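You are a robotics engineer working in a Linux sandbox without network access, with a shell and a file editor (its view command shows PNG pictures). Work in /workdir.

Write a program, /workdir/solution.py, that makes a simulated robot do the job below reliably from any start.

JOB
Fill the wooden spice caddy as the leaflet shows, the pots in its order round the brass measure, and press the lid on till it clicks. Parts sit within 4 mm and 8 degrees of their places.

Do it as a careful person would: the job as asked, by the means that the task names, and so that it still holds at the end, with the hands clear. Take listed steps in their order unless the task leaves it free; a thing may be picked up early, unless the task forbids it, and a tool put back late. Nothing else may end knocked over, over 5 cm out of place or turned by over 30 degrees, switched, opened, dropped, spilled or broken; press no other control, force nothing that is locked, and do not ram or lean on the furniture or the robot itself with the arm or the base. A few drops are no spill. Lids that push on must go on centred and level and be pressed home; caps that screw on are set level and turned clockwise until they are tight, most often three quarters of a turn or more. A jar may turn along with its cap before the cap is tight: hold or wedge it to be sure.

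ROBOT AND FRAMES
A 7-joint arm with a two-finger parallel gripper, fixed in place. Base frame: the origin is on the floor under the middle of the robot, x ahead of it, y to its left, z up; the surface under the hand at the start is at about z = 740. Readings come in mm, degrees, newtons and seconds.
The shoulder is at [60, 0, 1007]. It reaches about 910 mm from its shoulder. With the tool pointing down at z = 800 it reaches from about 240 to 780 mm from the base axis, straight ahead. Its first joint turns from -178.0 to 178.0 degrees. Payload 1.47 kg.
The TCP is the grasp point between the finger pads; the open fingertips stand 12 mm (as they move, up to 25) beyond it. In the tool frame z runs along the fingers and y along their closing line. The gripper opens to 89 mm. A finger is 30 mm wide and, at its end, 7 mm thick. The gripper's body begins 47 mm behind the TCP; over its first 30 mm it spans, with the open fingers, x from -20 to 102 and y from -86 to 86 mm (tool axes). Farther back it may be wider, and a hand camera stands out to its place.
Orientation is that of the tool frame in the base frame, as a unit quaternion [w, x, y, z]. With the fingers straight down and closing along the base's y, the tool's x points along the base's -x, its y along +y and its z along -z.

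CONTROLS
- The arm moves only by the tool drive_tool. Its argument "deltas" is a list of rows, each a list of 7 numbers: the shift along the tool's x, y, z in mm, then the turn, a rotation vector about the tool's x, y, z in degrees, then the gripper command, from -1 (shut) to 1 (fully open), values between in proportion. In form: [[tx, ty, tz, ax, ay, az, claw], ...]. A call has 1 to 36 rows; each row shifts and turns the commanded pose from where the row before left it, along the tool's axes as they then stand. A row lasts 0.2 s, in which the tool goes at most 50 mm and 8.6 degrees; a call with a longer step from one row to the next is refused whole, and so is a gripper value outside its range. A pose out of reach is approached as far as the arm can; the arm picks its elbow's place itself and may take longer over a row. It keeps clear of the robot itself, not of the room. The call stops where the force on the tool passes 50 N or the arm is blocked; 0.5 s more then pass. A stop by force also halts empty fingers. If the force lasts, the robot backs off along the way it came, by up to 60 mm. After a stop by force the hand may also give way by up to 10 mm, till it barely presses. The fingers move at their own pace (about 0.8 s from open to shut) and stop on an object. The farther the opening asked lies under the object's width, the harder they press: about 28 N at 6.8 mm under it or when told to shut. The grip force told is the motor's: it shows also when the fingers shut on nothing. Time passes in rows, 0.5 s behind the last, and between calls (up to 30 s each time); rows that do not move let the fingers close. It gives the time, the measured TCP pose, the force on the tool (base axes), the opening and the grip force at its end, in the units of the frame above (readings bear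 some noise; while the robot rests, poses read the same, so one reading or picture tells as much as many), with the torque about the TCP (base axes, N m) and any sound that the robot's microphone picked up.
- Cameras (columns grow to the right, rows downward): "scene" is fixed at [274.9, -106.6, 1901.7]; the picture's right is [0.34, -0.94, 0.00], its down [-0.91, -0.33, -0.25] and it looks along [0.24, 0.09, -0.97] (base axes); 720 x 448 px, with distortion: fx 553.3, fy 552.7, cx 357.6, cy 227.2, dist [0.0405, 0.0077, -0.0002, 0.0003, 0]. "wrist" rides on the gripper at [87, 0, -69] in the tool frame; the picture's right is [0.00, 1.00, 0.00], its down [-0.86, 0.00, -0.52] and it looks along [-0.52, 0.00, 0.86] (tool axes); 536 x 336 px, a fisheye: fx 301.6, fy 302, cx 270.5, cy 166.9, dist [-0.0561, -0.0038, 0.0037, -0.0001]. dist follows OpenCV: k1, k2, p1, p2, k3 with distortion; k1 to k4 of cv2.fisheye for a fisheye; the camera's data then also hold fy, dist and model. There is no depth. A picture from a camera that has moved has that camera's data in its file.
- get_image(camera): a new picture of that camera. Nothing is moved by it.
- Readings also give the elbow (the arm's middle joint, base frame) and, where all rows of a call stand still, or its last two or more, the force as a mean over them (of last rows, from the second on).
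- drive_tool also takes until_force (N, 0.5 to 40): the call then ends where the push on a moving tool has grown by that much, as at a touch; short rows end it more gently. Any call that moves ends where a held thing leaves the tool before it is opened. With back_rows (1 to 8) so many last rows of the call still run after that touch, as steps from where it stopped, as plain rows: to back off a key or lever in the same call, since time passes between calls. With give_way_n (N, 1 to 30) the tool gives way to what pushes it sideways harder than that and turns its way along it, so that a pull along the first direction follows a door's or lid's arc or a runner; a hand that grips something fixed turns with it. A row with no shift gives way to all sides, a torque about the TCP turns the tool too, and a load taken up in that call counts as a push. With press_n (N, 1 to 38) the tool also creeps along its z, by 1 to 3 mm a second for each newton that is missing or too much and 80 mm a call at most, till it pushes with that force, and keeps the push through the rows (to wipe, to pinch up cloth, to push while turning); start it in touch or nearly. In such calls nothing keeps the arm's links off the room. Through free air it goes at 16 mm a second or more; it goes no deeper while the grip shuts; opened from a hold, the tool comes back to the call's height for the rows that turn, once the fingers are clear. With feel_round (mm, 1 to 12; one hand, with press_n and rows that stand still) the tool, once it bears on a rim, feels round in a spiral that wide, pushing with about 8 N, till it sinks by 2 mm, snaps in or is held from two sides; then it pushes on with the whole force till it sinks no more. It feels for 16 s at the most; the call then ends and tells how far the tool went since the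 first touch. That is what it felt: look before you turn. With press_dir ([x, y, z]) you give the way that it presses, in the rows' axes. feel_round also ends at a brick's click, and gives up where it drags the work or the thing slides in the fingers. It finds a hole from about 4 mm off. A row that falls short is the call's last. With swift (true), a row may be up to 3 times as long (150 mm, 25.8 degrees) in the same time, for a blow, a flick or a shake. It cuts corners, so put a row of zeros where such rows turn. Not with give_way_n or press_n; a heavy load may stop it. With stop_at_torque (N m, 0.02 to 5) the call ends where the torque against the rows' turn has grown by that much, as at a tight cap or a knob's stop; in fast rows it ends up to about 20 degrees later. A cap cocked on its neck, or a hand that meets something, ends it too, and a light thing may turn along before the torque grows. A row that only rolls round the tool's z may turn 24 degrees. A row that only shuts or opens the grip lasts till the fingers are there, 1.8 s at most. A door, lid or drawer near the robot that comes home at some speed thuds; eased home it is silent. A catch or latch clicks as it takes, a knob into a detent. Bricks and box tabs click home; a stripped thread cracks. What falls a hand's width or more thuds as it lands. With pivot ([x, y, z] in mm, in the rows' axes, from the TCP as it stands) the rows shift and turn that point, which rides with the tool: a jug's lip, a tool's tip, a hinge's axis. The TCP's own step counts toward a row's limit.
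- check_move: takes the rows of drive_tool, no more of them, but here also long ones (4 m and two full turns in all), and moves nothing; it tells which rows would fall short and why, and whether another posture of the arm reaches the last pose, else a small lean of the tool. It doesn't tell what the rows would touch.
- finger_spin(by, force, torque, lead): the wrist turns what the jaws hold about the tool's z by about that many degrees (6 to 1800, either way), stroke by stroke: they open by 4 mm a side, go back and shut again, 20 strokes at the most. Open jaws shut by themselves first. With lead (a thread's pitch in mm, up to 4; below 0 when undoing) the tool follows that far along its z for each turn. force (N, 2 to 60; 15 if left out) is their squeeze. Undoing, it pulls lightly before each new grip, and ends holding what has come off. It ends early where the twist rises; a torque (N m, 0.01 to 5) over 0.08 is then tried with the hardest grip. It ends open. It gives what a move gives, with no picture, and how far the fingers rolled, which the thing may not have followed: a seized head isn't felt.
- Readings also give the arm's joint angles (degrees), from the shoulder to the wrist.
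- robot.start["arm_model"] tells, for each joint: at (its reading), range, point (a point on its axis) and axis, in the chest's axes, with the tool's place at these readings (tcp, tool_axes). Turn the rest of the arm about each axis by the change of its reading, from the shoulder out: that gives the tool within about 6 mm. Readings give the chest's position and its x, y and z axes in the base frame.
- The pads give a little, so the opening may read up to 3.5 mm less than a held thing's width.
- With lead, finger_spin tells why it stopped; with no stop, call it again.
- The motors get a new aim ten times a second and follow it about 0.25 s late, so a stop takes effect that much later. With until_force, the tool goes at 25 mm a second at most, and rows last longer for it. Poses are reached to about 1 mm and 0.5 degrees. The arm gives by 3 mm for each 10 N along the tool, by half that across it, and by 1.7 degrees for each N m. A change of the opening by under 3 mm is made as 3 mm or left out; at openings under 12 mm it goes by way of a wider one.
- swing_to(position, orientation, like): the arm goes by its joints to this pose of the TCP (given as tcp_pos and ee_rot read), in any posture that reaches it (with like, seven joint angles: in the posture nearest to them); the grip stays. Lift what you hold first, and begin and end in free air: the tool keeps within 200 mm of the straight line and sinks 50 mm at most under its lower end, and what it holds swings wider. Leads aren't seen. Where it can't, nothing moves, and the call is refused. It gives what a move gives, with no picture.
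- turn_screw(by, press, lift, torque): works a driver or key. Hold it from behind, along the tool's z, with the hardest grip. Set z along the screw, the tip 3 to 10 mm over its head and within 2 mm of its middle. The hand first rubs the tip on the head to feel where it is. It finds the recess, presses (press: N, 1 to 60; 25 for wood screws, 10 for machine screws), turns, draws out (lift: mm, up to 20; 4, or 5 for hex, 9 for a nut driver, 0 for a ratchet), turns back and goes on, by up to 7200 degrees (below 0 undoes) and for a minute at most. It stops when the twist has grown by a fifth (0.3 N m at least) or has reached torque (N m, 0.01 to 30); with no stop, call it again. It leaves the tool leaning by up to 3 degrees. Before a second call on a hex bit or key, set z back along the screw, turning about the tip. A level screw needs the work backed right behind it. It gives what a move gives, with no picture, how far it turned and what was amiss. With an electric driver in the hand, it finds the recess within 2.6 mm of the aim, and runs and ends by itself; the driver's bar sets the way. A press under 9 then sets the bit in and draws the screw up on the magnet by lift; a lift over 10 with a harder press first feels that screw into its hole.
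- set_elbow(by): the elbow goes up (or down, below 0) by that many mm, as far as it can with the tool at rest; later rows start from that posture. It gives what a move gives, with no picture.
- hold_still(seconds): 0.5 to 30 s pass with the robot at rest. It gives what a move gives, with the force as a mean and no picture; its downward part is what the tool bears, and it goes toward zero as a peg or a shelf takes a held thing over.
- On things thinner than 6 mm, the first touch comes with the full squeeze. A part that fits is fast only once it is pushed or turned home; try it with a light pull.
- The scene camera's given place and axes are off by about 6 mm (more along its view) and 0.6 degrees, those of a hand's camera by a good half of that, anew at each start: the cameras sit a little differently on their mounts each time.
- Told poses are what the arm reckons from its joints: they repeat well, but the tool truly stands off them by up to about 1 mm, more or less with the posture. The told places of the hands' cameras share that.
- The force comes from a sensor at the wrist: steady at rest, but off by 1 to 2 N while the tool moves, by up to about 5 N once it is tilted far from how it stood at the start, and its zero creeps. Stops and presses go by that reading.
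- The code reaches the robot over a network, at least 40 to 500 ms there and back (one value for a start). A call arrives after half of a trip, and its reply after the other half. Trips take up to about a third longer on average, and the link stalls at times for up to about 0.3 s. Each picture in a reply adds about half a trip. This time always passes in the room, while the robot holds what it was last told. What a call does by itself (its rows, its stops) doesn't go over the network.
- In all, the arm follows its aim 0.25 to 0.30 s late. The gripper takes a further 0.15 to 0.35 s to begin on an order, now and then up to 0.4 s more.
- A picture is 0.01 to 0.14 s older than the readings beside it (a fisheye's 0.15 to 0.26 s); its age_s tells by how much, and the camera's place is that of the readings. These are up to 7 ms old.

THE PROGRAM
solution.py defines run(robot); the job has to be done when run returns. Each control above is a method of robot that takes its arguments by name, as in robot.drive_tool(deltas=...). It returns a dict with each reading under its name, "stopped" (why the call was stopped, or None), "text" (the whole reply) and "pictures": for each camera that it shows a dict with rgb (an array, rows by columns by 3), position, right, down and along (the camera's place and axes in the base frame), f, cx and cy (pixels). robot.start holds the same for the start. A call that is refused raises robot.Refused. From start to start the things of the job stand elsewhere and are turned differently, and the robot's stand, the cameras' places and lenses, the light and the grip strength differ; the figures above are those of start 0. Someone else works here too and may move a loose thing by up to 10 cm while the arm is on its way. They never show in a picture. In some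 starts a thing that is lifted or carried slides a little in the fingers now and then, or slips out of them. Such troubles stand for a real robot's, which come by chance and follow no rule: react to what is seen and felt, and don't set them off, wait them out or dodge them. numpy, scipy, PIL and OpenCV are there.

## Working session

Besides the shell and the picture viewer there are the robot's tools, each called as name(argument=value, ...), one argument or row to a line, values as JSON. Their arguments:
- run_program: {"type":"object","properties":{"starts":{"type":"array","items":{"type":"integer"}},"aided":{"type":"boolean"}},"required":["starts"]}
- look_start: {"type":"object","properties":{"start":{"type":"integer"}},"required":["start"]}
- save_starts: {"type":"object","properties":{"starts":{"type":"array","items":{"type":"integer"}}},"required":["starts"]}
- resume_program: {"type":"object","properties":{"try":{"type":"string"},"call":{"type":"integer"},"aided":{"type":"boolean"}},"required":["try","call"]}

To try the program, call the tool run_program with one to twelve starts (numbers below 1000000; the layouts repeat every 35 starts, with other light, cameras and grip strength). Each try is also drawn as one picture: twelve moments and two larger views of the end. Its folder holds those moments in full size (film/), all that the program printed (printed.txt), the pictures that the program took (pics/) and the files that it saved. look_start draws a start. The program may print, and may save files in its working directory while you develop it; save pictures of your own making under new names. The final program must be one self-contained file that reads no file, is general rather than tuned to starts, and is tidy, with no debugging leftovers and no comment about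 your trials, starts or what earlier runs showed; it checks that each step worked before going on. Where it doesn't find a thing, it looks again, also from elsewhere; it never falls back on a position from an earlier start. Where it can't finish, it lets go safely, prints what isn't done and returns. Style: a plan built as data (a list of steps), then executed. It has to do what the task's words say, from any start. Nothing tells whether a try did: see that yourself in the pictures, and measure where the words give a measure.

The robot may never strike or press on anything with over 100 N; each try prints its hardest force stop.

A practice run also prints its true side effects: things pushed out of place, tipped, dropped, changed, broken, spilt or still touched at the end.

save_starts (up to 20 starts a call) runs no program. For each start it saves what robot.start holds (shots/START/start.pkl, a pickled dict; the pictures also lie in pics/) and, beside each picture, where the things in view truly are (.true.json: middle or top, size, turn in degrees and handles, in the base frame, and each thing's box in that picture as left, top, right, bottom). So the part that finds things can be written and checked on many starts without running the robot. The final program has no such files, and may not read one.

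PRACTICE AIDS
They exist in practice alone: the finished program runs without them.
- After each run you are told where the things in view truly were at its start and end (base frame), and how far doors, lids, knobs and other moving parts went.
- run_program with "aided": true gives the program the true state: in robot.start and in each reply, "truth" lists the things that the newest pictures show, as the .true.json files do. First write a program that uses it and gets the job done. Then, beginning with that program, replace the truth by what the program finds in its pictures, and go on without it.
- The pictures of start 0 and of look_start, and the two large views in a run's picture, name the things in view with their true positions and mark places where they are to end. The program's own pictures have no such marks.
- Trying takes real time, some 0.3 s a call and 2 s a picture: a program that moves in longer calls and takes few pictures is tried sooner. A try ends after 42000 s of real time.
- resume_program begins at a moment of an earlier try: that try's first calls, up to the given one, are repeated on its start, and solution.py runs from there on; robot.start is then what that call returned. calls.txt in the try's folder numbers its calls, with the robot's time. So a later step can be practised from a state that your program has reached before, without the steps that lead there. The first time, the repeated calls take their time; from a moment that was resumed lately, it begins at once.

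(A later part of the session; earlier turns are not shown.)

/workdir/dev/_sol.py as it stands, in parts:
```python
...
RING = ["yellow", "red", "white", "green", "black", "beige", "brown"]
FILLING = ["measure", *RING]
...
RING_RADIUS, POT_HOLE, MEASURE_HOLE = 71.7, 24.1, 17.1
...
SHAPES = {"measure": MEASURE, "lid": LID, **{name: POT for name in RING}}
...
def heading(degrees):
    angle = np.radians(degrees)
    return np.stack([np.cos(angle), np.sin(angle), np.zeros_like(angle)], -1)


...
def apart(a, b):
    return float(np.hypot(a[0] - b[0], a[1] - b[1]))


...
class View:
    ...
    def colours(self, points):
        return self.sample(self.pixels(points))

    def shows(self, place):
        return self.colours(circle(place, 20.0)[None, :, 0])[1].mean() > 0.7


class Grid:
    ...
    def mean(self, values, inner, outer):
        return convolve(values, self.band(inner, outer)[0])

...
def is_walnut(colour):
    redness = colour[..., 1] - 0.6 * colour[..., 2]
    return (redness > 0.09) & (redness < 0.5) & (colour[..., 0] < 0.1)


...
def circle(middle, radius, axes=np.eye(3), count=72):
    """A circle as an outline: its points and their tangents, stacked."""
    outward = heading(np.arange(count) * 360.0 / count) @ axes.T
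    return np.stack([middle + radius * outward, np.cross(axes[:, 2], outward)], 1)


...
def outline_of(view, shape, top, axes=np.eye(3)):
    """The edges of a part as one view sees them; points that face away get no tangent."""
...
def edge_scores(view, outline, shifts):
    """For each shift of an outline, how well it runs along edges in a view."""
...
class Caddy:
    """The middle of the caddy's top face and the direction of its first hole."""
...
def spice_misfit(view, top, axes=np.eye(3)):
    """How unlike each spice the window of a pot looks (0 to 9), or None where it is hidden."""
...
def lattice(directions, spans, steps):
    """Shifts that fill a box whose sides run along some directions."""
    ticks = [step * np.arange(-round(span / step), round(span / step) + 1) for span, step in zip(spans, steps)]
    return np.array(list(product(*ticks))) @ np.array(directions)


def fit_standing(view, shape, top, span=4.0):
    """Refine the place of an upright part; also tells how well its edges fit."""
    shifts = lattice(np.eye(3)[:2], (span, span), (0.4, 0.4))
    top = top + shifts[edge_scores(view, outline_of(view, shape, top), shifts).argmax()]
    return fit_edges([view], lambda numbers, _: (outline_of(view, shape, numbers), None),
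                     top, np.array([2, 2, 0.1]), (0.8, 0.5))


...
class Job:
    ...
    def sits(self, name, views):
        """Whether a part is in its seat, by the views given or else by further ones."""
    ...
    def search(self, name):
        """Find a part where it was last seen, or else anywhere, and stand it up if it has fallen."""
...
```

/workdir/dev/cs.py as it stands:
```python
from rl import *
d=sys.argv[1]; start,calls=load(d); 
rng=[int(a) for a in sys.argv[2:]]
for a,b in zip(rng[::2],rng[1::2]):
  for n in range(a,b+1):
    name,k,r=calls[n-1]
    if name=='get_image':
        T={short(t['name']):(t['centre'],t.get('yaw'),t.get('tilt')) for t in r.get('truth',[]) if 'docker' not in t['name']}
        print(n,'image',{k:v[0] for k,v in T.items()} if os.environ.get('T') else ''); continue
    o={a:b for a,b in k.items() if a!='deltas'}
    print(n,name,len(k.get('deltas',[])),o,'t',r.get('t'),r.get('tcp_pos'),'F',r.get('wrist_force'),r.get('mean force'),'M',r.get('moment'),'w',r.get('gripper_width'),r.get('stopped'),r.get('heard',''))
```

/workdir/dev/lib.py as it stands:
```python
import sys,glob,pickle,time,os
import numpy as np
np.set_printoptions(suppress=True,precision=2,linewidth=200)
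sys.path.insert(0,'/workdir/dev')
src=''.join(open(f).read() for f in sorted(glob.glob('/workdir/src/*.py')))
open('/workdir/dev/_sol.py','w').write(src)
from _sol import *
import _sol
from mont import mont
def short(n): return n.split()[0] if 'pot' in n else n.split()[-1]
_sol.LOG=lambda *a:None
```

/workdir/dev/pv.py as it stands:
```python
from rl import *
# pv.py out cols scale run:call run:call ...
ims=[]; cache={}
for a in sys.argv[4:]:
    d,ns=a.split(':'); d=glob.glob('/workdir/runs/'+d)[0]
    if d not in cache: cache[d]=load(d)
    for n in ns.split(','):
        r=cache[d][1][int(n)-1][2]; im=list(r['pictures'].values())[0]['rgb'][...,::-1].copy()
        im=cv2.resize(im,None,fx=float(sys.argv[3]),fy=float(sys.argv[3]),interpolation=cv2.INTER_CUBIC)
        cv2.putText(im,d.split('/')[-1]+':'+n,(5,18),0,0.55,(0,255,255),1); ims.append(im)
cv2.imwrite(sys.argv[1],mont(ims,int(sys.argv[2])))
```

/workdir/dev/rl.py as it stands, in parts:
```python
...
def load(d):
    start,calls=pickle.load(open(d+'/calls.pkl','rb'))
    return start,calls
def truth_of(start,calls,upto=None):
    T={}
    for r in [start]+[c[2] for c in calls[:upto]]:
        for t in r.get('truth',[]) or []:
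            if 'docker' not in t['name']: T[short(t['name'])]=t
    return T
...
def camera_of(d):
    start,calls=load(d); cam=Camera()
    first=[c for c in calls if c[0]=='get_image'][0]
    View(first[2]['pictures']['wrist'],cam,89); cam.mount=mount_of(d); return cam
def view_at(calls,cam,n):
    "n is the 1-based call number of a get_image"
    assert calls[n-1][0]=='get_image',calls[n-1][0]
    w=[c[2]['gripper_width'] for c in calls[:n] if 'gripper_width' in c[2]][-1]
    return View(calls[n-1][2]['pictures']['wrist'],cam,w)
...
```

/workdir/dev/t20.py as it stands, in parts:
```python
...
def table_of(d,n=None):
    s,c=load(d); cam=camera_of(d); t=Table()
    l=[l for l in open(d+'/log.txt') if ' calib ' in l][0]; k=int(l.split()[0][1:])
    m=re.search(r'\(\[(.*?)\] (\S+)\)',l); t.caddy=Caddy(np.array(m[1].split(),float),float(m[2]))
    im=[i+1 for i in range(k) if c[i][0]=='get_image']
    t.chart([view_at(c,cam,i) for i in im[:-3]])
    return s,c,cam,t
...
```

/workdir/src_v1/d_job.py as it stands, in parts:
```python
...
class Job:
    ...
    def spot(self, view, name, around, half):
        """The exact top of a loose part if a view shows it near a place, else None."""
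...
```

run_program(
  starts=[29,7,14,17,23,24,26,28],
  aided=true,
)

```text
start 29: the program ran to its end; ended at 378 s after 202 calls; force stops 0; side effects: none; picture: runs/018_start29/film.png
truly, at the start (base frame, mm): round wooden spice caddy middle [688.0, -79.0, 757.0], turned -89.0 degrees; yellow turmeric pot middle [642.0, 83.0, 761.0], turned -42.0 degrees; red chilli pot middle [528.0, -36.0, 761.0], turned 46.0 degrees; white salt pot middle [757.0, 109.0, 761.0], turned 26.0 degrees; green fennel pot middle [648.0, 168.0, 761.0], turned -125.0 degrees; black mustard pot middle [506.0, 284.0, 761.0], turned 143.0 degrees; beige coriander pot middle [747.0, 225.0, 761.0], turned -69.0 degrees; brown cumin pot middle [911.0, 190.0, 761.0], turned 24.0 degrees; brass measure middle [510.0, 63.0, 760.0], turned 176.0 degrees; wooden window lid middle [595.0, -346.0, 777.0], turned 12.0 degrees
truly, at the end (base frame, mm): round wooden spice caddy middle [688.0, -79.0, 757.0], turned -89.0 degrees; yellow turmeric pot middle [615.0, -79.0, 781.0], turned -123.0 degrees; red chilli pot middle [643.0, -135.0, 781.0], turned 37.0 degrees; white salt pot middle [704.0, -148.0, 781.0], turned 14.0 degrees; green fennel pot middle [753.0, -109.0, 781.0], turned 174.0 degrees; black mustard pot middle [752.0, -46.0, 781.0], turned 107.0 degrees; beige coriander pot middle [703.0, -8.0, 781.0], turned -100.0 degrees; brown cumin pot middle [642.0, -23.0, 781.0], turned 25.0 degrees; brass measure middle [687.0, -79.0, 780.0], turned 161.0 degrees; wooden window lid middle [688.0, -79.0, 803.0], turned 38.0 degrees; spice caddy leaflet middle [934.0, -100.0, 873.0], turned -90.0 degrees
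seat the beige pot: the fingers missed the beige pot
seat the beige pot: the beige pot stands differently than planned for
The caddy is filled and its lid has clicked home.

start 7: the program ran to its end; ended at 434 s after 214 calls; force stops 0; side effects: none; picture: runs/018_start7/film.png
truly, at the start (base frame, mm): round wooden spice caddy middle [615.0, -382.0, 757.0], turned -91.0 degrees; yellow turmeric pot middle [739.0, -120.0, 761.0], turned 153.0 degrees; red chilli pot middle [446.0, -402.0, 761.0], turned -100.0 degrees; white salt pot middle [873.0, -93.0, 761.0], turned -74.0 degrees; green fennel pot middle [736.0, -13.0, 761.0], turned -38.0 degrees; black mustard pot middle [414.0, -276.0, 761.0], turned -158.0 degrees; beige coriander pot middle [691.0, -220.0, 761.0], turned 113.0 degrees; brown cumin pot middle [533.0, -138.0, 761.0], turned 52.0 degrees; brass measure middle [410.0, -485.0, 760.0], turned -41.0 degrees; wooden window lid middle [606.0, -667.0, 777.0], turned 60.0 degrees
truly, at the end (base frame, mm): round wooden spice caddy middle [615.0, -382.0, 757.0], turned -91.0 degrees; yellow turmeric pot middle [544.0, -381.0, 781.0], turned 85.0 degrees; red chilli pot middle [570.0, -437.0, 781.0], turned -90.0 degrees; white salt pot middle [630.0, -453.0, 781.0], turned -71.0 degrees; green fennel pot middle [679.0, -413.0, 781.0], turned -105.0 degrees; black mustard pot middle [681.0, -352.0, 781.0], turned -149.0 degrees; beige coriander pot middle [632.0, -312.0, 781.0], turned 104.0 degrees; brown cumin pot middle [571.0, -325.0, 781.0], turned 40.0 degrees; brass measure middle [615.0, -383.0, 780.0], turned -21.0 degrees; wooden window lid middle [615.0, -382.0, 804.0], turned 76.0 degrees; spice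 caddy leaflet middle [884.0, -400.0, 873.0], turned -90.0 degrees
seat the green pot: a move was stopped in row 6: the held thing left the tool
The caddy is filled and its lid has clicked home.

start 14: the program ran to its end; ended at 378 s after 188 calls; force stops 0; side effects: none; picture: runs/018_start14/film.png
truly, at the start (base frame, mm): round wooden spice caddy middle [625.0, -306.0, 757.0], turned 90.0 degrees; yellow turmeric pot middle [648.0, -115.0, 761.0], turned 49.0 degrees; red chilli pot middle [564.0, -95.0, 761.0], turned -111.0 degrees; white salt pot middle [456.0, 8.0, 761.0], turned -137.0 degrees; green fennel pot middle [754.0, 16.0, 761.0], turned -67.0 degrees; black mustard pot middle [455.0, -150.0, 761.0], turned -17.0 degrees; beige coriander pot middle [659.0, 16.0, 761.0], turned -141.0 degrees; brown cumin pot middle [427.0, -249.0, 761.0], turned 25.0 degrees; brass measure middle [368.0, -336.0, 760.0], turned 85.0 degrees; wooden window lid middle [660.0, -583.0, 777.0], turned 89.0 degrees; blue guide ring middle [545.0, 180.0, 745.0], turned -134.0 degrees; white studded wheel middle [635.0, 180.0, 747.0], turned 141.0 degrees; white studded wheel middle [555.0, 270.0, 747.0], turned 107.0 degrees; red guide ring middle [730.0, 170.0, 745.0], turned 90.0 degrees; black spacer middle [640.0, 270.0, 745.0], turned 158.0 degrees; beech handle middle [715.0, 265.0, 776.0], turned 90.0 degrees
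truly, at the end (base frame, mm): round wooden spice caddy middle [625.0, -306.0, 757.0], turned 90.0 degrees; yellow turmeric pot middle [560.0, -337.0, 781.0], turned 11.0 degrees; red chilli pot middle [609.0, -376.0, 781.0], turned -128.0 degrees; white salt pot middle [670.0, -361.0, 781.0], turned 147.0 degrees; green fennel pot middle [697.0, -305.0, 781.0], turned -94.0 degrees; black mustard pot middle [669.0, -249.0, 781.0], turned -18.0 degrees; beige coriander pot middle [608.0, -235.0, 781.0], turned -165.0 degrees; brown cumin pot middle [559.0, -274.0, 781.0], turned 48.0 degrees; brass measure middle [624.0, -305.0, 780.0], turned 105.0 degrees; wooden window lid middle [625.0, -306.0, 804.0], turned 106.0 degrees; spice caddy leaflet middle [884.0, -300.0, 873.0], turned -90.0 degrees
seat the brown pot: the fingers missed the brown pot
seat the brown pot: the brown pot stands differently than planned for
The caddy is filled and its lid has clicked home.

start 17: the program ran to its end; ended at 334 s after 182 calls; force stops 0; side effects: none; picture: runs/018_start17/film.png
truly, at the start (base frame, mm): round wooden spice caddy middle [620.0, 58.0, 757.0], turned -89.0 degrees; yellow turmeric pot middle [386.0, 40.0, 761.0], turned 159.0 degrees; red chilli pot middle [479.0, 298.0, 761.0], turned 89.0 degrees; white salt pot middle [833.0, 316.0, 761.0], turned -50.0 degrees; green fennel pot middle [701.0, 245.0, 761.0], turned -60.0 degrees; black mustard pot middle [599.0, 232.0, 761.0], turned -100.0 degrees; beige coriander pot middle [398.0, 199.0, 761.0], turned -138.0 degrees; brown cumin pot middle [642.0, 318.0, 761.0], turned -94.0 degrees; brass measure middle [505.0, -124.0, 760.0], turned 108.0 degrees; wooden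 window lid middle [659.0, -230.0, 777.0], turned 91.0 degrees; blue guide ring middle [545.0, 480.0, 745.0], turned -134.0 degrees
truly, at the end (base frame, mm): round wooden spice caddy middle [620.0, 58.0, 757.0], turned -89.0 degrees; yellow turmeric pot middle [547.0, 58.0, 781.0], turned -131.0 degrees; red chilli pot middle [574.0, 1.0, 781.0], turned 53.0 degrees; white salt pot middle [635.0, -12.0, 781.0], turned -73.0 degrees; green fennel pot middle [685.0, 28.0, 781.0], turned -128.0 degrees; black mustard pot middle [684.0, 91.0, 781.0], turned -120.0 degrees; beige coriander pot middle [634.0, 129.0, 781.0], turned -156.0 degrees; brown cumin pot middle [574.0, 115.0, 781.0], turned -110.0 degrees; brass measure middle [619.0, 58.0, 780.0], turned 129.0 degrees; wooden window lid middle [620.0, 58.0, 804.0], turned 118.0 degrees; spice caddy leaflet middle [884.0, 0.0, 873.0], turned -90.0 degrees
The caddy is filled and its lid has clicked home.

start 23: the program ran to its end; ended at 366 s after 186 calls; force stops 0; side effects: none; picture: runs/018_start23/film.png
truly, at the start (base frame, mm): round wooden spice caddy middle [582.0, 8.0, 757.0], turned -88.0 degrees; yellow turmeric pot middle [649.0, 330.0, 761.0], turned -64.0 degrees; red chilli pot middle [415.0, 322.0, 761.0], turned 78.0 degrees; white salt pot middle [733.0, 375.0, 761.0], turned 45.0 degrees; green fennel pot middle [365.0, 96.0, 761.0], turned 95.0 degrees; black mustard pot middle [567.0, 386.0, 761.0], turned -131.0 degrees; beige coriander pot middle [655.0, 207.0, 761.0], turned -116.0 degrees; brown cumin pot middle [755.0, 294.0, 761.0], turned 11.0 degrees; brass measure middle [466.0, -170.0, 760.0], turned 142.0 degrees; wooden window lid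 middle [665.0, -245.0, 777.0], turned 90.0 degrees; blue guide ring middle [545.0, 480.0, 745.0], turned -134.0 degrees; white studded wheel middle [555.0, 570.0, 747.0], turned 107.0 degrees; white studded wheel middle [635.0, 480.0, 747.0], turned 141.0 degrees; black spacer middle [640.0, 570.0, 745.0], turned 158.0 degrees
truly, at the end (base frame, mm): round wooden spice caddy middle [582.0, 8.0, 757.0], turned -88.0 degrees; yellow turmeric pot middle [511.0, 6.0, 781.0], turned -167.0 degrees; red chilli pot middle [540.0, -49.0, 781.0], turned 30.0 degrees; white salt pot middle [602.0, -61.0, 781.0], turned 17.0 degrees; green fennel pot middle [648.0, -20.0, 781.0], turned 31.0 degrees; black mustard pot middle [646.0, 42.0, 781.0], turned -165.0 degrees; beige coriander pot middle [595.0, 79.0, 781.0], turned -127.0 degrees; brown cumin pot middle [536.0, 63.0, 781.0], turned -4.0 degrees; brass measure middle [582.0, 8.0, 780.0], turned 166.0 degrees; wooden window lid middle [582.0, 8.0, 804.0], turned 113.0 degrees; spice caddy leaflet middle [884.0, 0.0, 873.0], turned -90.0 degrees
seat the white pot: the fingers missed the white pot
seat the white pot: the white pot stands differently than planned for
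The caddy is filled and its lid has clicked home.

start 24: the program ran to its end; ended at 380 s after 214 calls; force stops 0; side effects: none; picture: runs/018_start24/film.png
truly, at the start (base frame, mm): round wooden spice caddy middle [650.0, -298.0, 757.0], turned -87.0 degrees; yellow turmeric pot middle [616.0, -121.0, 761.0], turned 111.0 degrees; red chilli pot middle [698.0, -56.0, 761.0], turned 173.0 degrees; white salt pot middle [669.0, 69.0, 761.0], turned -63.0 degrees; green fennel pot middle [859.0, 43.0, 761.0], turned -37.0 degrees; black mustard pot middle [475.0, -211.0, 761.0], turned 33.0 degrees; beige coriander pot middle [475.0, -327.0, 761.0], turned -145.0 degrees; brown cumin pot middle [546.0, 29.0, 761.0], turned 33.0 degrees; brass measure middle [418.0, -445.0, 760.0], turned -50.0 degrees; wooden window lid middle [628.0, -577.0, 777.0], turned 79.0 degrees
truly, at the end (base frame, mm): round wooden spice caddy middle [650.0, -298.0, 757.0], turned -87.0 degrees; yellow turmeric pot middle [578.0, -300.0, 781.0], turned 44.0 degrees; red chilli pot middle [608.0, -356.0, 781.0], turned 145.0 degrees; white salt pot middle [668.0, -367.0, 781.0], turned -71.0 degrees; green fennel pot middle [716.0, -325.0, 781.0], turned -96.0 degrees; black mustard pot middle [714.0, -264.0, 781.0], turned 38.0 degrees; beige coriander pot middle [662.0, -227.0, 781.0], turned -127.0 degrees; brown cumin pot middle [602.0, -243.0, 781.0], turned 3.0 degrees; brass measure middle [649.0, -298.0, 780.0], turned -26.0 degrees; wooden window lid middle [650.0, -298.0, 804.0], turned 97.0 degrees; spice caddy leaflet middle [884.0, -300.0, 873.0], turned -90.0 degrees
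set the lid on: a move was stopped in row 6: the held thing left the tool
set the lid on: a move was stopped in row 6: the held thing left the tool
The caddy is filled and its lid has clicked home.

start 26: the program ran to its end; ended at 326 s after 164 calls; force stops 0; side effects: none; picture: runs/018_start26/film.png
truly, at the start (base frame, mm): round wooden spice caddy middle [669.0, 15.0, 757.0], turned 83.0 degrees; yellow turmeric pot middle [464.0, 244.0, 761.0], turned -53.0 degrees; red chilli pot middle [467.0, -33.0, 761.0], turned 163.0 degrees; white salt pot middle [643.0, 375.0, 761.0], turned 50.0 degrees; green fennel pot middle [499.0, 43.0, 761.0], turned 71.0 degrees; black mustard pot middle [586.0, 202.0, 761.0], turned -34.0 degrees; beige coriander pot middle [746.0, 227.0, 761.0], turned -15.0 degrees; brown cumin pot middle [756.0, 375.0, 761.0], turned -25.0 degrees; brass measure middle [398.0, 120.0, 760.0], turned -178.0 degrees; wooden window lid middle [672.0, -249.0, 777.0], turned 82.0 degrees
truly, at the end (base frame, mm): round wooden spice caddy middle [669.0, 15.0, 757.0], turned 83.0 degrees; yellow turmeric pot middle [600.0, -7.0, 781.0], turned -140.0 degrees; red chilli pot middle [645.0, -52.0, 781.0], turned 162.0 degrees; white salt pot middle [706.0, -45.0, 781.0], turned 33.0 degrees; green fennel pot middle [741.0, 7.0, 781.0], turned 31.0 degrees; black mustard pot middle [719.0, 66.0, 781.0], turned -49.0 degrees; beige coriander pot middle [661.0, 88.0, 781.0], turned -24.0 degrees; brown cumin pot middle [607.0, 54.0, 781.0], turned -47.0 degrees; brass measure middle [669.0, 16.0, 780.0], turned 163.0 degrees; wooden window lid middle [668.0, 15.0, 804.0], turned 105.0 degrees; spice caddy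 leaflet middle [934.0, 0.0, 873.0], turned -90.0 degrees
The caddy is filled and its lid has clicked home.

start 28: the program ran to its end; ended at 523 s after 251 calls; force stops 0; side effects: none; picture: runs/018_start28/film.png
truly, at the start (base frame, mm): round wooden spice caddy middle [636.0, 8.0, 757.0], turned -105.0 degrees; yellow turmeric pot middle [674.0, 358.0, 761.0], turned -140.0 degrees; red chilli pot middle [449.0, 183.0, 761.0], turned 100.0 degrees; white salt pot middle [575.0, 327.0, 761.0], turned -36.0 degrees; green fennel pot middle [677.0, 241.0, 761.0], turned -1.0 degrees; black mustard pot middle [488.0, 264.0, 761.0], turned 165.0 degrees; beige coriander pot middle [818.0, 285.0, 761.0], turned 54.0 degrees; brown cumin pot middle [567.0, 204.0, 761.0], turned 70.0 degrees; brass measure middle [365.0, -56.0, 760.0], turned 79.0 degrees; wooden window lid middle [605.0, -269.0, 777.0], turned 2.0 degrees
truly, at the end (base frame, mm): round wooden spice caddy middle [636.0, 8.0, 757.0], turned -105.0 degrees; yellow turmeric pot middle [568.0, 26.0, 781.0], turned -127.0 degrees; red chilli pot middle [578.0, -35.0, 781.0], turned 72.0 degrees; white salt pot middle [634.0, -64.0, 781.0], turned -75.0 degrees; green fennel pot middle [691.0, -39.0, 781.0], turned 14.0 degrees; black mustard pot middle [708.0, 21.0, 781.0], turned 117.0 degrees; beige coriander pot middle [670.0, 71.0, 781.0], turned 51.0 degrees; brown cumin pot middle [608.0, 73.0, 781.0], turned 56.0 degrees; brass measure middle [637.0, 7.0, 780.0], turned 90.0 degrees; wooden window lid middle [637.0, 8.0, 804.0], turned 29.0 degrees; spice caddy leaflet middle [884.0, 0.0, 873.0], turned -90.0 degrees
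seat the black pot: the black pot stands differently than planned for
seat the yellow pot: a move was stopped in row 13: the held thing left the tool
The caddy is filled and its lid has clicked home.
```

```bash
cd /workdir; cp -r src src_v3; python3 dev/rep.py 018
```

```text
== 018_start7 #210
   #73 STOP stopped in row 6: the held thing left the tool; the commanded pose is now the measured one
   #73 SETBACK seat the green pot a move was stopped in row 6: the held thing left the tool
   #83 found green ([760.8 -40.3 761. ] 0 0) 0.83
   #100 shift white [690. -24. 781.78] (30.00 9.00 -6.45 -2.18)
   #108 gripped white 45.60 [873.99 -93. 781.68] 0.48
   #123 held white [-4.34 -0.14 -0.39] 3.49 0.81
   #178 shift lid [ 404. -562. 813.79] (40.00 9.00 -50.57 -58.53)
   eased 1 of 9 snap ['#209']
== 018_start14 #184
   #101 SETBACK seat the brown pot the fingers missed the brown pot
   #105 SETBACK seat the brown pot the brown pot stands differently than planned for
   #152 shift lid [ 454. -528. 813.9] (35.00 9.00 -44.22 -53.27)
   eased 0 of 9 snap ['#183']
== 018_start17 #178
   #80 shift white [678. 230. 781.88] (35.00 9.00 22.44 20.41)
   #118 caddy [-0.41 1.74 -0.13] -0.01 0.84
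   #135 caddy [-0.01 -1.57 0.07] 0.00 0.74
   #150 held yellow [-0.42 -0.03 0.72] -1.64 0.77
   eased 1 of 9 snap ['#170']
== 018_start23 #182
   #84 SETBACK seat the white pot the fingers missed the white pot
   #88 SETBACK seat the white pot the white pot stands differently than planned for
   #88 shift white [674. 224. 781.76] (40.00 9.00 27.05 20.04)
   eased 0 of 9 snap ['#181']
== 018_start24 #210
   #76 held green [-1.95 0.11 5.14] -1.39 0.72
   #109 eased [ 0.69 -0.38 4.73]
   #110 eased [ 0.69 -0.38 4.73]
   #114 held brown [-0.02 0.05 4.87] 0.69 0.90
   #152 shift lid [ 474. -514. 814.03] (25.00 9.00 -45.30 -51.15)
   #159 STOP stopped in row 6: the held thing left the tool; the commanded pose is now the measured one
   #159 SETBACK set the lid on a move was stopped in row 6: the held thing left the tool
   #165 shift lid [ 474. -514. 814.03] (25.00 9.00 -45.55 -51.15)
   #172 STOP stopped in row 6: the held thing left the tool; the commanded pose is now the measured one
   #172 SETBACK set the lid on a move was stopped in row 6: the held thing left the tool
   #178 shift lid [ 474. -514. 814.03] (25.00 9.00 -45.59 -51.15)
   eased 2 of 10 snap ['#209']
== 018_start26 #160
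   eased 0 of 9 snap ['#152']
== 018_start28 #247
   #33 shift beige [486. 386. 781.83] (30.00 9.00 10.62 42.18)
   #41 gripped beige 45.50 [818.2 283.51 781.9 ] 0.44
   #56 held beige [0.3 0.11 3.93] 0.31 0.90
   #64 SETBACK seat the black pot the black pot stands differently than planned for
   #154 STOP stopped in row 13: the held thing left the tool; the commanded pose is now the measured one
   #154 SETBACK seat the yellow pot a move was stopped in row 13: the held thing left the tool
   #158 after yellow [ 4.1 -4.22 -0. ] 0.17
   #160 after yellow [ 2.52 -1.88 -0. ] 0.52
   #170 found yellow ([435.43 263.43 763. ] 234 90) 0.47
   #170 right yellow ([435.43 263.43 763. ] 234 90) (([435.43 263.43 774.49] 54.00 0) ([436. 264. 777.99] -84.93 0) 46.00 [436. 264. 781.8])
   #177 down yellow [-0.1 -0.3 -3.09]
   #189 found yellow ([436.57 263.43 763. ] 96 90) 0.61
   #189 right yellow ([436.57 263.43 763. ] 96 90) (([435.83 270.48 772.59] 96.00 -30.00) ([426.49 257.32 771.94] 35.07 55.00) 46.00 [436. 264. 781.8])
   #210 found yellow ([434. 262.57 761. ] 0 0) 0.69
   eased 2 of 9 snap ['#246']
== 018_start29 #198
   #39 SETBACK seat the beige pot the fingers missed the beige pot
   #43 SETBACK seat the beige pot the beige pot stands differently than planned for
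   #43 shift beige [660. 274. 782.22] (25.00 9.00 19.23 24.54)
   #64 held beige [ 0.78 -0. 4.44] 0.51 0.91
   #117 shift brown [696. 176. 782.1] (60.00 9.00 -7.45 10.47)
   #140 held brown [0.31 0.02 2.51] 0.06 0.92
   eased 1 of 9 snap ['#198']
```

View /workdir/runs/018_start14/film.png

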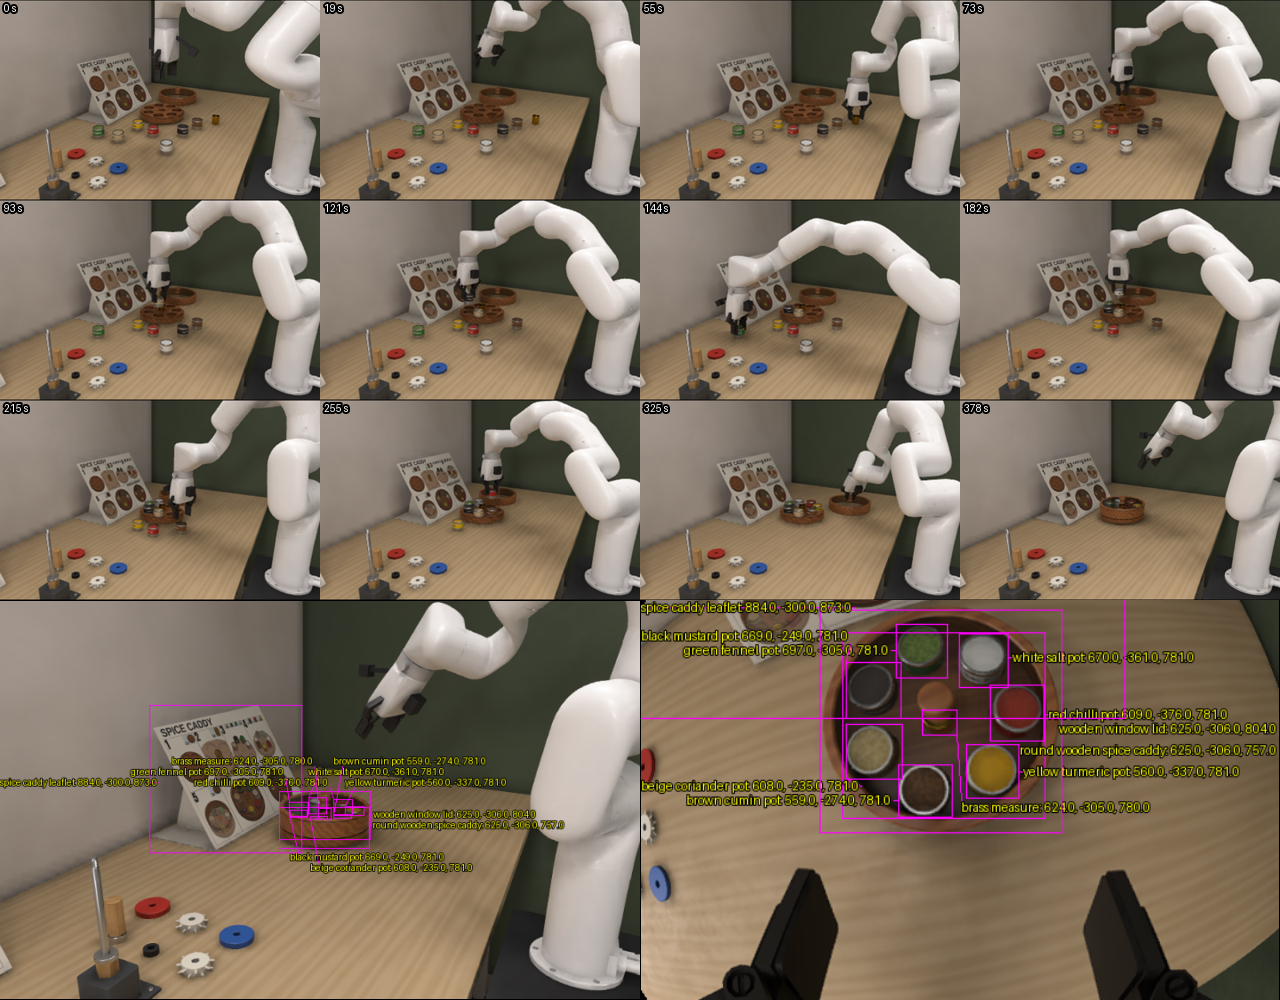

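```bash
cd /workdir; python3 dev/cs.py 018_start28 150 171 | cut -c1-220; grep -E '^#1(5[0-9]|6[0-9]|70) ' runs/018_start28/log.txt | cut -c1-250; cd dev; python3 pv.py ../viz/a.png 3 1 018_start28:152,158,160,162,164,166 
```

```text
#152 gripped yellow 45.20 [674.64 356.72 781.75] 0.85
#152 spice yellow {yellow:2.63 red:9.00 white:9.00 green:9.00 black:9.00 beige:9.00 brown:9.00}
#154 STOP stopped in row 13: the held thing left the tool; the commanded pose is now the measured one
#154 SETBACK seat the yellow pot a move was stopped in row 13: the held thing left the tool
#158 after yellow [ 4.1  -4.22 -0.  ] 0.17
#160 after yellow [ 2.52 -1.88 -0.  ] 0.52
#160 spice yellow {yellow:9.00 red:9.00 white:9.00 green:9.00 black:9.00 beige:9.00 brown:6.28}
#164 rests [432. 262. 763.] ((0 0 0.27) (180 0 0.32) (90 234 0.61))
#164 rests [636. 548. 763.] ((0 0 0.06) (180 0 0.15) (90 156 0.12))
#164 rests [ 782. -184.  763.] ((0 0 0.00) (180 0 0.00) (90 0 0.00))
#164 rests [556. 536. 763.] ((0 0 0.12) (180 0 0.16) (90 132 0.09))
#166 unwind (-10.70 19.80 43.50 109.80 -9.60 62.10 46.40) ([490.77 254.41 893.03] -9.93 -8)
#170 rests [436. 264. 763.] ((0 0 0.22) (180 0 0.22) (90 234 0.47))
#170 found yellow ([435.43 263.43 763.  ] 234 90) 0.47
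#170 right yellow ([435.43 263.43 763.  ] 234 90) (([435.43 263.43 774.49] 54.00 0) ([436.   264.   777.99] -84.93 0) 46.00 [436.  264.  781.8])Traceback (most recent call last):
  File "/workdir/dev/cs.py", line 2, in <module>
    d=sys.argv[1]; start,calls=load(d);
                               ~~~~^^^
  File "/workdir/dev/rl.py", line 3, in load
    start,calls=pickle.load(open(d+'/calls.pkl','rb'))
                            ~~~~^^^^^^^^^^^^^^^^^^^^^
FileNotFoundError: [Errno 2] No such file or directory: '018_start28/calls.pkl'
```

```bash
cd /workdir/dev; python3 cs.py ../runs/018_start28 152 158 | cut -c1-220; python3 - <<'E'
from rl import *
s,c=load('../runs/018_start28')
for n in range(152,166):
    r=c[n-1][2]
    print(n,c[n-1][0],r.get('t'),r.get('tcp_pos'),[(t['centre'],t['tilt']) for t in r.get('truth',[]) or [] if 'yellow' in t['name']], len(c[n-1][1].get('deltas',[])))
E
```

```text
152 image 
153 drive_tool 7 {} t 305.2 [673.4, 357.6, 865.3] F [-0.2, -0.2, -1.0] None M [0.03, -0.03, 0.0] w 45.2 None 
154 drive_tool 16 {} t 308.5 [572.4, 43.3, 864.7] F [0.0, -0.4, -0.4] None M [0.06, -0.01, 0.01] w 28.7 stopped in row 13: the held thing left the tool; the commanded pose is now the measured one 
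155 hold_still 0 {'seconds': 2.0} t 311.3 [572.4, 43.4, 864.7] F [0.1, -0.2, -0.3] [0.0, -0.2, -0.32] M [0.03, 0.01, 0.0] w 0.0 None 
156 drive_tool 1 {} t 313.3 [572.4, 43.4, 864.7] F [0.0, -0.3, -0.4] [0.01, -0.23, -0.36] M [0.05, -0.02, 0.01] w 88.7 None 
157 drive_tool 20 {} t 318.1 [608.8, -10.9, 931.3] F [0.0, -0.2, -0.2] None M [0.03, 0.0, 0.0] w 88.7 None 
158 image 
152 get_image None None [([674.0, 357.0, 761.0], 0)] 0
153 drive_tool 305.2 [673.4, 357.6, 865.3] [([674.0, 358.0, 839.0], 0)] 7
154 drive_tool 308.5 [572.4, 43.3, 864.7] [([496.0, 224.0, 763.0], 90)] 16
155 hold_still 311.3 [572.4, 43.4, 864.7] [([435.0, 264.0, 763.0], 90)] 0
156 drive_tool 313.3 [572.4, 43.4, 864.7] [([436.0, 264.0, 763.0], 90)] 1
157 drive_tool 318.1 [608.8, -10.9, 931.3] [([435.0, 264.0, 763.0], 90)] 20
158 get_image None None [([435.0, 264.0, 763.0], 90)] 0
159 drive_tool 323.0 [605.3, 67.9, 931.9] [([435.0, 264.0, 763.0], 90)] 18
160 get_image None None [([435.0, 264.0, 763.0], 90)] 0
161 drive_tool 326.4 [495.0, 101.5, 967.7] [([435.0, 264.0, 763.0], 90)] 11
162 get_image None None [([435.0, 264.0, 763.0], 90)] 0
163 drive_tool 328.6 [499.1, -16.2, 968.9] [([435.0, 264.0, 763.0], 90)] 5
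164 get_image None None [([435.0, 264.0, 763.0], 90)] 0
165 drive_tool 333.4 [490.0, 254.9, 891.6] [([435.0, 264.0, 763.0], 90)] 10
```

View /workdir/viz/a.png

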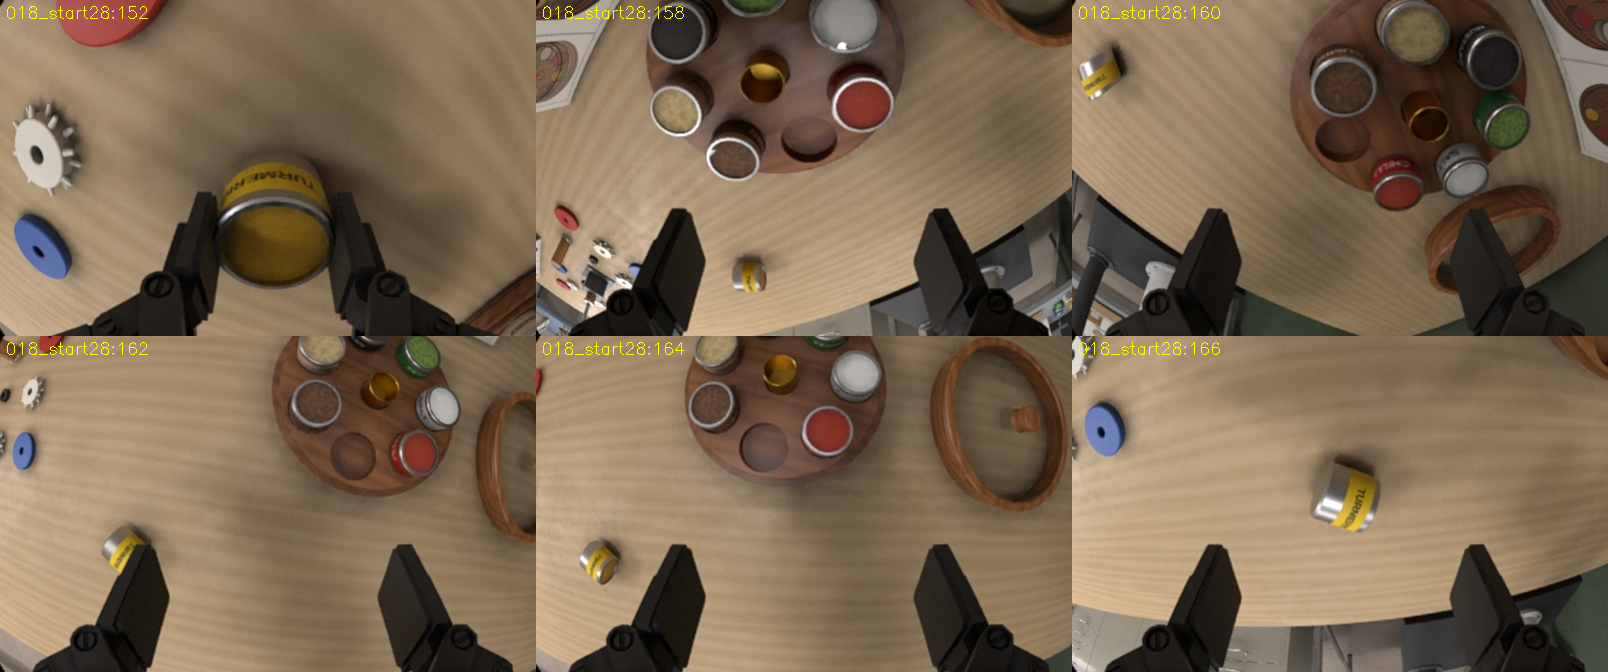

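```bash
cd /workdir/dev; cat > t21.py <<'E'
from rl import *
import re
rows=[]
for d in sorted(glob.glob('../runs/01[78]_*')):
    s,c=load(d); cam=camera_of(d)
    L=open(d+'/log.txt').read().splitlines()
    l=[l for l in L if ' calib ' in l][0]; k=int(l.split()[0][1:])
    m=re.search(r'\(\[(.*?)\] (\S+)\)',l); cad=Caddy(np.array(m[1].split(),float),float(m[2]))
    calls=sorted({int(l.split()[0][1:]) for l in L if ' after ' in l and ' lid ' not in l})
    for n in calls[::2]:
        v=view_at(c,cam,n); T=truth_of(s,c,n)
        if apart(T['lid']['centre'],cad.top)<100: continue
        for name in FILLING:
            seat=cad.seat(name)
            if not v.shows(seat): continue
            dist=np.linalg.norm(seat-v.place)
            if dist>300: continue
            there=apart(T[name]['centre'],seat)<4
            top,sup=fit_standing(v,SHAPES[name].rim,seat)
            mis=spice_misfit(v,top) if name in RING else None
            hole=circle(cad.hole(name),POT_HOLE if name in RING else MEASURE_HOLE)
            sh=lattice(np.eye(3)[:2],(1.5,1.5),(.5,.5))
            he=edge_scores(v,hole,sh).max()
            re_=edge_scores(v,outline_of(v,SHAPES[name].rim,top),np.zeros((1,3)))[0]
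            wal=is_walnut(v.colours(circle(top,21 if name in RING else 15)[None,:,0])[0]).mean()
            rows.append((d[8:],n,name,there,sup,apart(top,seat),mis[name] if mis else -1,min(mis.values()) if mis else -1,he,re_,wal,dist))
pickle.dump(rows,open('/tmp/sits.pkl','wb'))
E
time python3 t21.py; python3 - <<'E'
import pickle,numpy as np
np.set_printoptions(suppress=True,precision=2,linewidth=200)
R=pickle.load(open('/tmp/sits.pkl','rb'))
for kind in ('measure','pot'):
  for there in (True,False):
    X=np.array([r[4:] for r in R if r[3]==there and (r[2]=='measure')==(kind=='measure')])
    if len(X): print(kind,there,len(X)); print(np.percentile(X,[0,1,5,50,95,99,100],axis=0))
print([ (r[0],r[1],r[2],*np.round(r[4:],2)) for r in R if not r[3] and r[4]>0.4 and r[5]<3.5])
E
```

```text
measure True 84
[[  0.54   0.01  -1.    -1.     0.31   0.52   0.   157.15]
 [  0.56   0.1   -1.    -1.     0.32   0.58   0.   162.96]
 [  0.57   0.2   -1.    -1.     0.34   0.63   0.   166.87]
 [  0.69   0.96  -1.    -1.     0.47   0.75   0.   193.77]
 [  0.78   1.75  -1.    -1.     0.57   0.81   0.05 235.21]
 [  0.81   2.02  -1.    -1.     0.57   0.81   0.11 235.92]
 [  0.82   2.37  -1.    -1.     0.58   0.83   0.17 235.95]]
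pot True 276
[[  0.45   0.02   0.11   0.11   0.18   0.48   0.   145.82]
 [  0.57   0.11   0.11   0.11   0.2    0.62   0.   146.52]
 [  0.64   0.33   0.13   0.13   0.25   0.68   0.   149.2 ]
 [  0.8    1.03   0.72   0.72   0.4    0.81   0.   205.1 ]
 [  0.93   1.77   4.15   3.94   0.62   0.91   0.   265.19]
 [  0.94   1.98   6.56   4.87   0.77   0.94   0.05 267.57]
 [  0.94   2.46   7.22   5.18   0.79   0.97   0.11 268.52]]
pot False 224
[[  0.14   0.81   3.27   0.54   0.6   -0.05   0.15 144.97]
 [  0.15   1.16   4.62   0.61   0.62  -0.04   0.17 145.3 ]
 [  0.19   2.34   5.59   1.     0.67  -0.03   0.22 148.08]
 [  0.38   4.62   9.     4.58   0.88   0.05   0.58 198.57]
 [  0.6    5.99   9.     7.95   0.98   0.31   1.   264.64]
 [  0.63   6.37   9.     8.42   1.     0.36   1.   268.88]
 [  0.68   6.54   9.     8.66   1.01   0.37   1.   269.63]]
[('017_start18', 33, 'yellow', np.float64(0.47), np.float64(2.02), np.float64(9.0), np.float64(2.93), np.float64(0.87), np.float64(-0.02), np.float64(0.38), np.float64(213.39)), ('017_start21', 35, 'green', np.float64(0.57), np.float64(3.2), np.float64(9.0), np.float64(6.69), np.float64(0.73), np.float64(0.32), np.float64(0.54), np.float64(146.49)), ('017_start21', 84, 'green', np.float64(0.53), np.float64(2.36), np.float64(9.0), np.float64(6.1), np.float64(0.95), np.float64(0.12), np.float64(0.72), np.float64(167.42)), ('017_start22', 33, 'white', np.float64(0.56), np.float64(2.06), np.float64(9.0), np.float64(7.75), np.float64(0.98), np.float64(0.19), np.float64(0.97), np.float64(169.23)), ('017_start7', 35, 'green', np.float64(0.44), np.float64(3.27), np.float64(9.0), np.float64(7.09), np.float64(0.79), np.float64(0.33), np.float64(0.78), np.float64(145.41)), ('018_start14', 65, 'brown', np.float64(0.42), np.float64(2.34), np.float64(7.87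), np.float64(2.49), np.float64(0.85), np.float64(0.1), np.float64(0.32), np.float64(238.28)), ('018_start23', 33, 'red', np.float64(0.49), np.float64(1.15), np.float64(9.0), np.float64(6.37), np.float64(0.86), np.float64(-0.02), np.float64(0.47), np.float64(202.91)), ('018_start23', 33, 'white', np.float64(0.57), np.float64(2.79), np.float64(9.0), np.float64(7.86), np.float64(0.86), np.float64(0.15), np.float64(0.69), np.float64(174.73)), ('018_start23', 63, 'brown', np.float64(0.47), np.float64(3.37), np.float64(6.2), np.float64(4.52), np.float64(0.6), np.float64(0.04), np.float64(0.38), np.float64(245.43)), ('018_start24', 63, 'brown', np.float64(0.53), np.float64(2.85), np.float64(7.06), np.float64(2.81), np.float64(0.76), np.float64(0.01), np.float64(0.31), np.float64(244.63)), ('018_start24', 135, 'yellow', np.float64(0.54), np.float64(1.78), np.float64(9.0), np.float64(5.16), np.float64(0.7), np.float64(-0.02), np.float64(0.56), np.float64(203.72)), ('018_start26', 33, 'white', np.float64(0.56), np.float64(1.22), np.float64(9.0), np.float64(8.66), np.float64(0.84), np.float64(0.14), np.float64(0.86), np.float64(164.95)), ('018_start26', 33, 'green', np.float64(0.6), np.float64(3.23), np.float64(9.0), np.float64(7.73), np.float64(0.68), np.float64(0.31), np.float64(0.42), np.float64(144.97)), ('018_start26', 33, 'brown', np.float64(0.44), np.float64(3.47), np.float64(7.85), np.float64(3.09), np.float64(0.87), np.float64(0.01), np.float64(0.36), np.float64(209.01)), ('018_start26', 63, 'white', np.float64(0.51), np.float64(3.11), np.float64(8.96), np.float64(7.68), np.float64(0.88), np.float64(0.02), np.float64(0.57), np.float64(213.17)), ('018_start26', 63, 'green', np.float64(0.62), np.float64(3.45), np.float64(9.0), np.float64(6.76), np.float64(0.82), np.float64(0.06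), np.float64(0.69), np.float64(172.89)), ('018_start26', 93, 'red', np.float64(0.53), np.float64(2.76), np.float64(9.0), np.float64(6.29), np.float64(0.74), np.float64(0.03), np.float64(0.56), np.float64(209.02))]
real	0m26.169s
user	0m25.979s
sys	0m0.316s
```

```bash
cd /workdir/dev; cat > t22.py <<'E'
from rl import *
import re
def agree(view,outline):
    outline=outline[outline[:,1].any(1)]
    seen=view.colours(outline[None,:,0])[1][0]
    return edge_scores(view,outline,np.zeros((1,3)))[0]*len(outline)/(seen.sum()+10)
rows=[]
rng=np.random.default_rng(0)
for d in sorted(glob.glob('../runs/01[78]_*')):
    s,c=load(d); cam=camera_of(d)
    L=open(d+'/log.txt').read().splitlines()
    for l in L:
        w=l.split()
        if len(w)>2 and w[1] in('spot','gripped'):
            n=int(w[0][1:]); name=w[2]; top=np.array(re.findall(r'\[(.*?)\]',l)[-1].split(),float)
            v=view_at(c,cam,n); T=truth_of(s,c,n)
            for fake in (0,1):
                t0=top+fake*heading(rng.uniform(0,360))*rng.uniform(8,60)
                t,sup=fit_standing(v,SHAPES[name],t0)
                ok=apart(T[name]['centre'],t)<3 and T[name]['tilt']<5
                rows.append((d[8:],n,name,w[1],ok,sup,agree(v,outline_of(v,SHAPES[name],t))))
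pickle.dump(rows,open('/tmp/spot.pkl','wb'))
R=rows
for k in('spot','gripped'):
  for kind in ('measure','lid','pot'):
    for ok in (True,False):
      X=np.array([r[5:] for r in R if r[4]==ok and r[3]==k and (r[2]==kind or kind=='pot' and r[2] in RING)])
      if len(X): print(k,kind,ok,len(X),*np.percentile(X,[0,2,10,50,90,98,100],axis=0).T)
E
time python3 t22.py
```

```text
spot measure True 19 [0.57 0.58 0.61 0.67 0.71 0.76 0.78] [0.56 0.57 0.6  0.65 0.7  0.73 0.74]
spot measure False 19 [0.01 0.02 0.06 0.26 0.48 0.56 0.57] [-0.02 -0.01  0.02  0.04  0.11  0.22  0.26]
spot lid True 25 [0.81 0.84 0.87 0.9  0.93 0.93 0.94] [0.7  0.73 0.77 0.82 0.87 0.91 0.92]
spot lid False 25 [0.22 0.22 0.26 0.42 0.55 0.58 0.58] [0.06 0.06 0.08 0.15 0.32 0.36 0.38]
spot pot True 147 [0.34 0.62 0.73 0.82 0.89 0.91 0.92] [0.39 0.59 0.64 0.72 0.77 0.8  0.81]
spot pot False 143 [0.   0.03 0.07 0.28 0.48 0.56 0.66] [-0.05 -0.04 -0.01  0.04  0.16  0.34  0.41]
gripped measure True 20 [0.48 0.51 0.57 0.68 0.75 0.79 0.8 ] [0.36 0.44 0.59 0.68 0.72 0.75 0.75]
gripped measure False 18 [0.02 0.03 0.06 0.31 0.5  0.53 0.54] [0.   0.01 0.02 0.06 0.15 0.22 0.25]
gripped lid True 25 [0.73 0.77 0.82 0.87 0.9  0.93 0.93] [0.66 0.7  0.74 0.8  0.86 0.9  0.91]
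gripped lid False 25 [0.2  0.21 0.29 0.47 0.55 0.6  0.63] [0.06 0.08 0.1  0.16 0.3  0.32 0.33]
gripped pot True 134 [0.43 0.54 0.72 0.87 0.93 0.93 0.94] [0.51 0.57 0.66 0.77 0.83 0.85 0.86]
gripped pot False 134 [0.   0.02 0.13 0.34 0.52 0.56 0.6 ] [-0.05 -0.04  0.    0.06  0.16  0.27  0.31]
real	0m55.009s
user	0m54.981s
sys	0m0.276s
```

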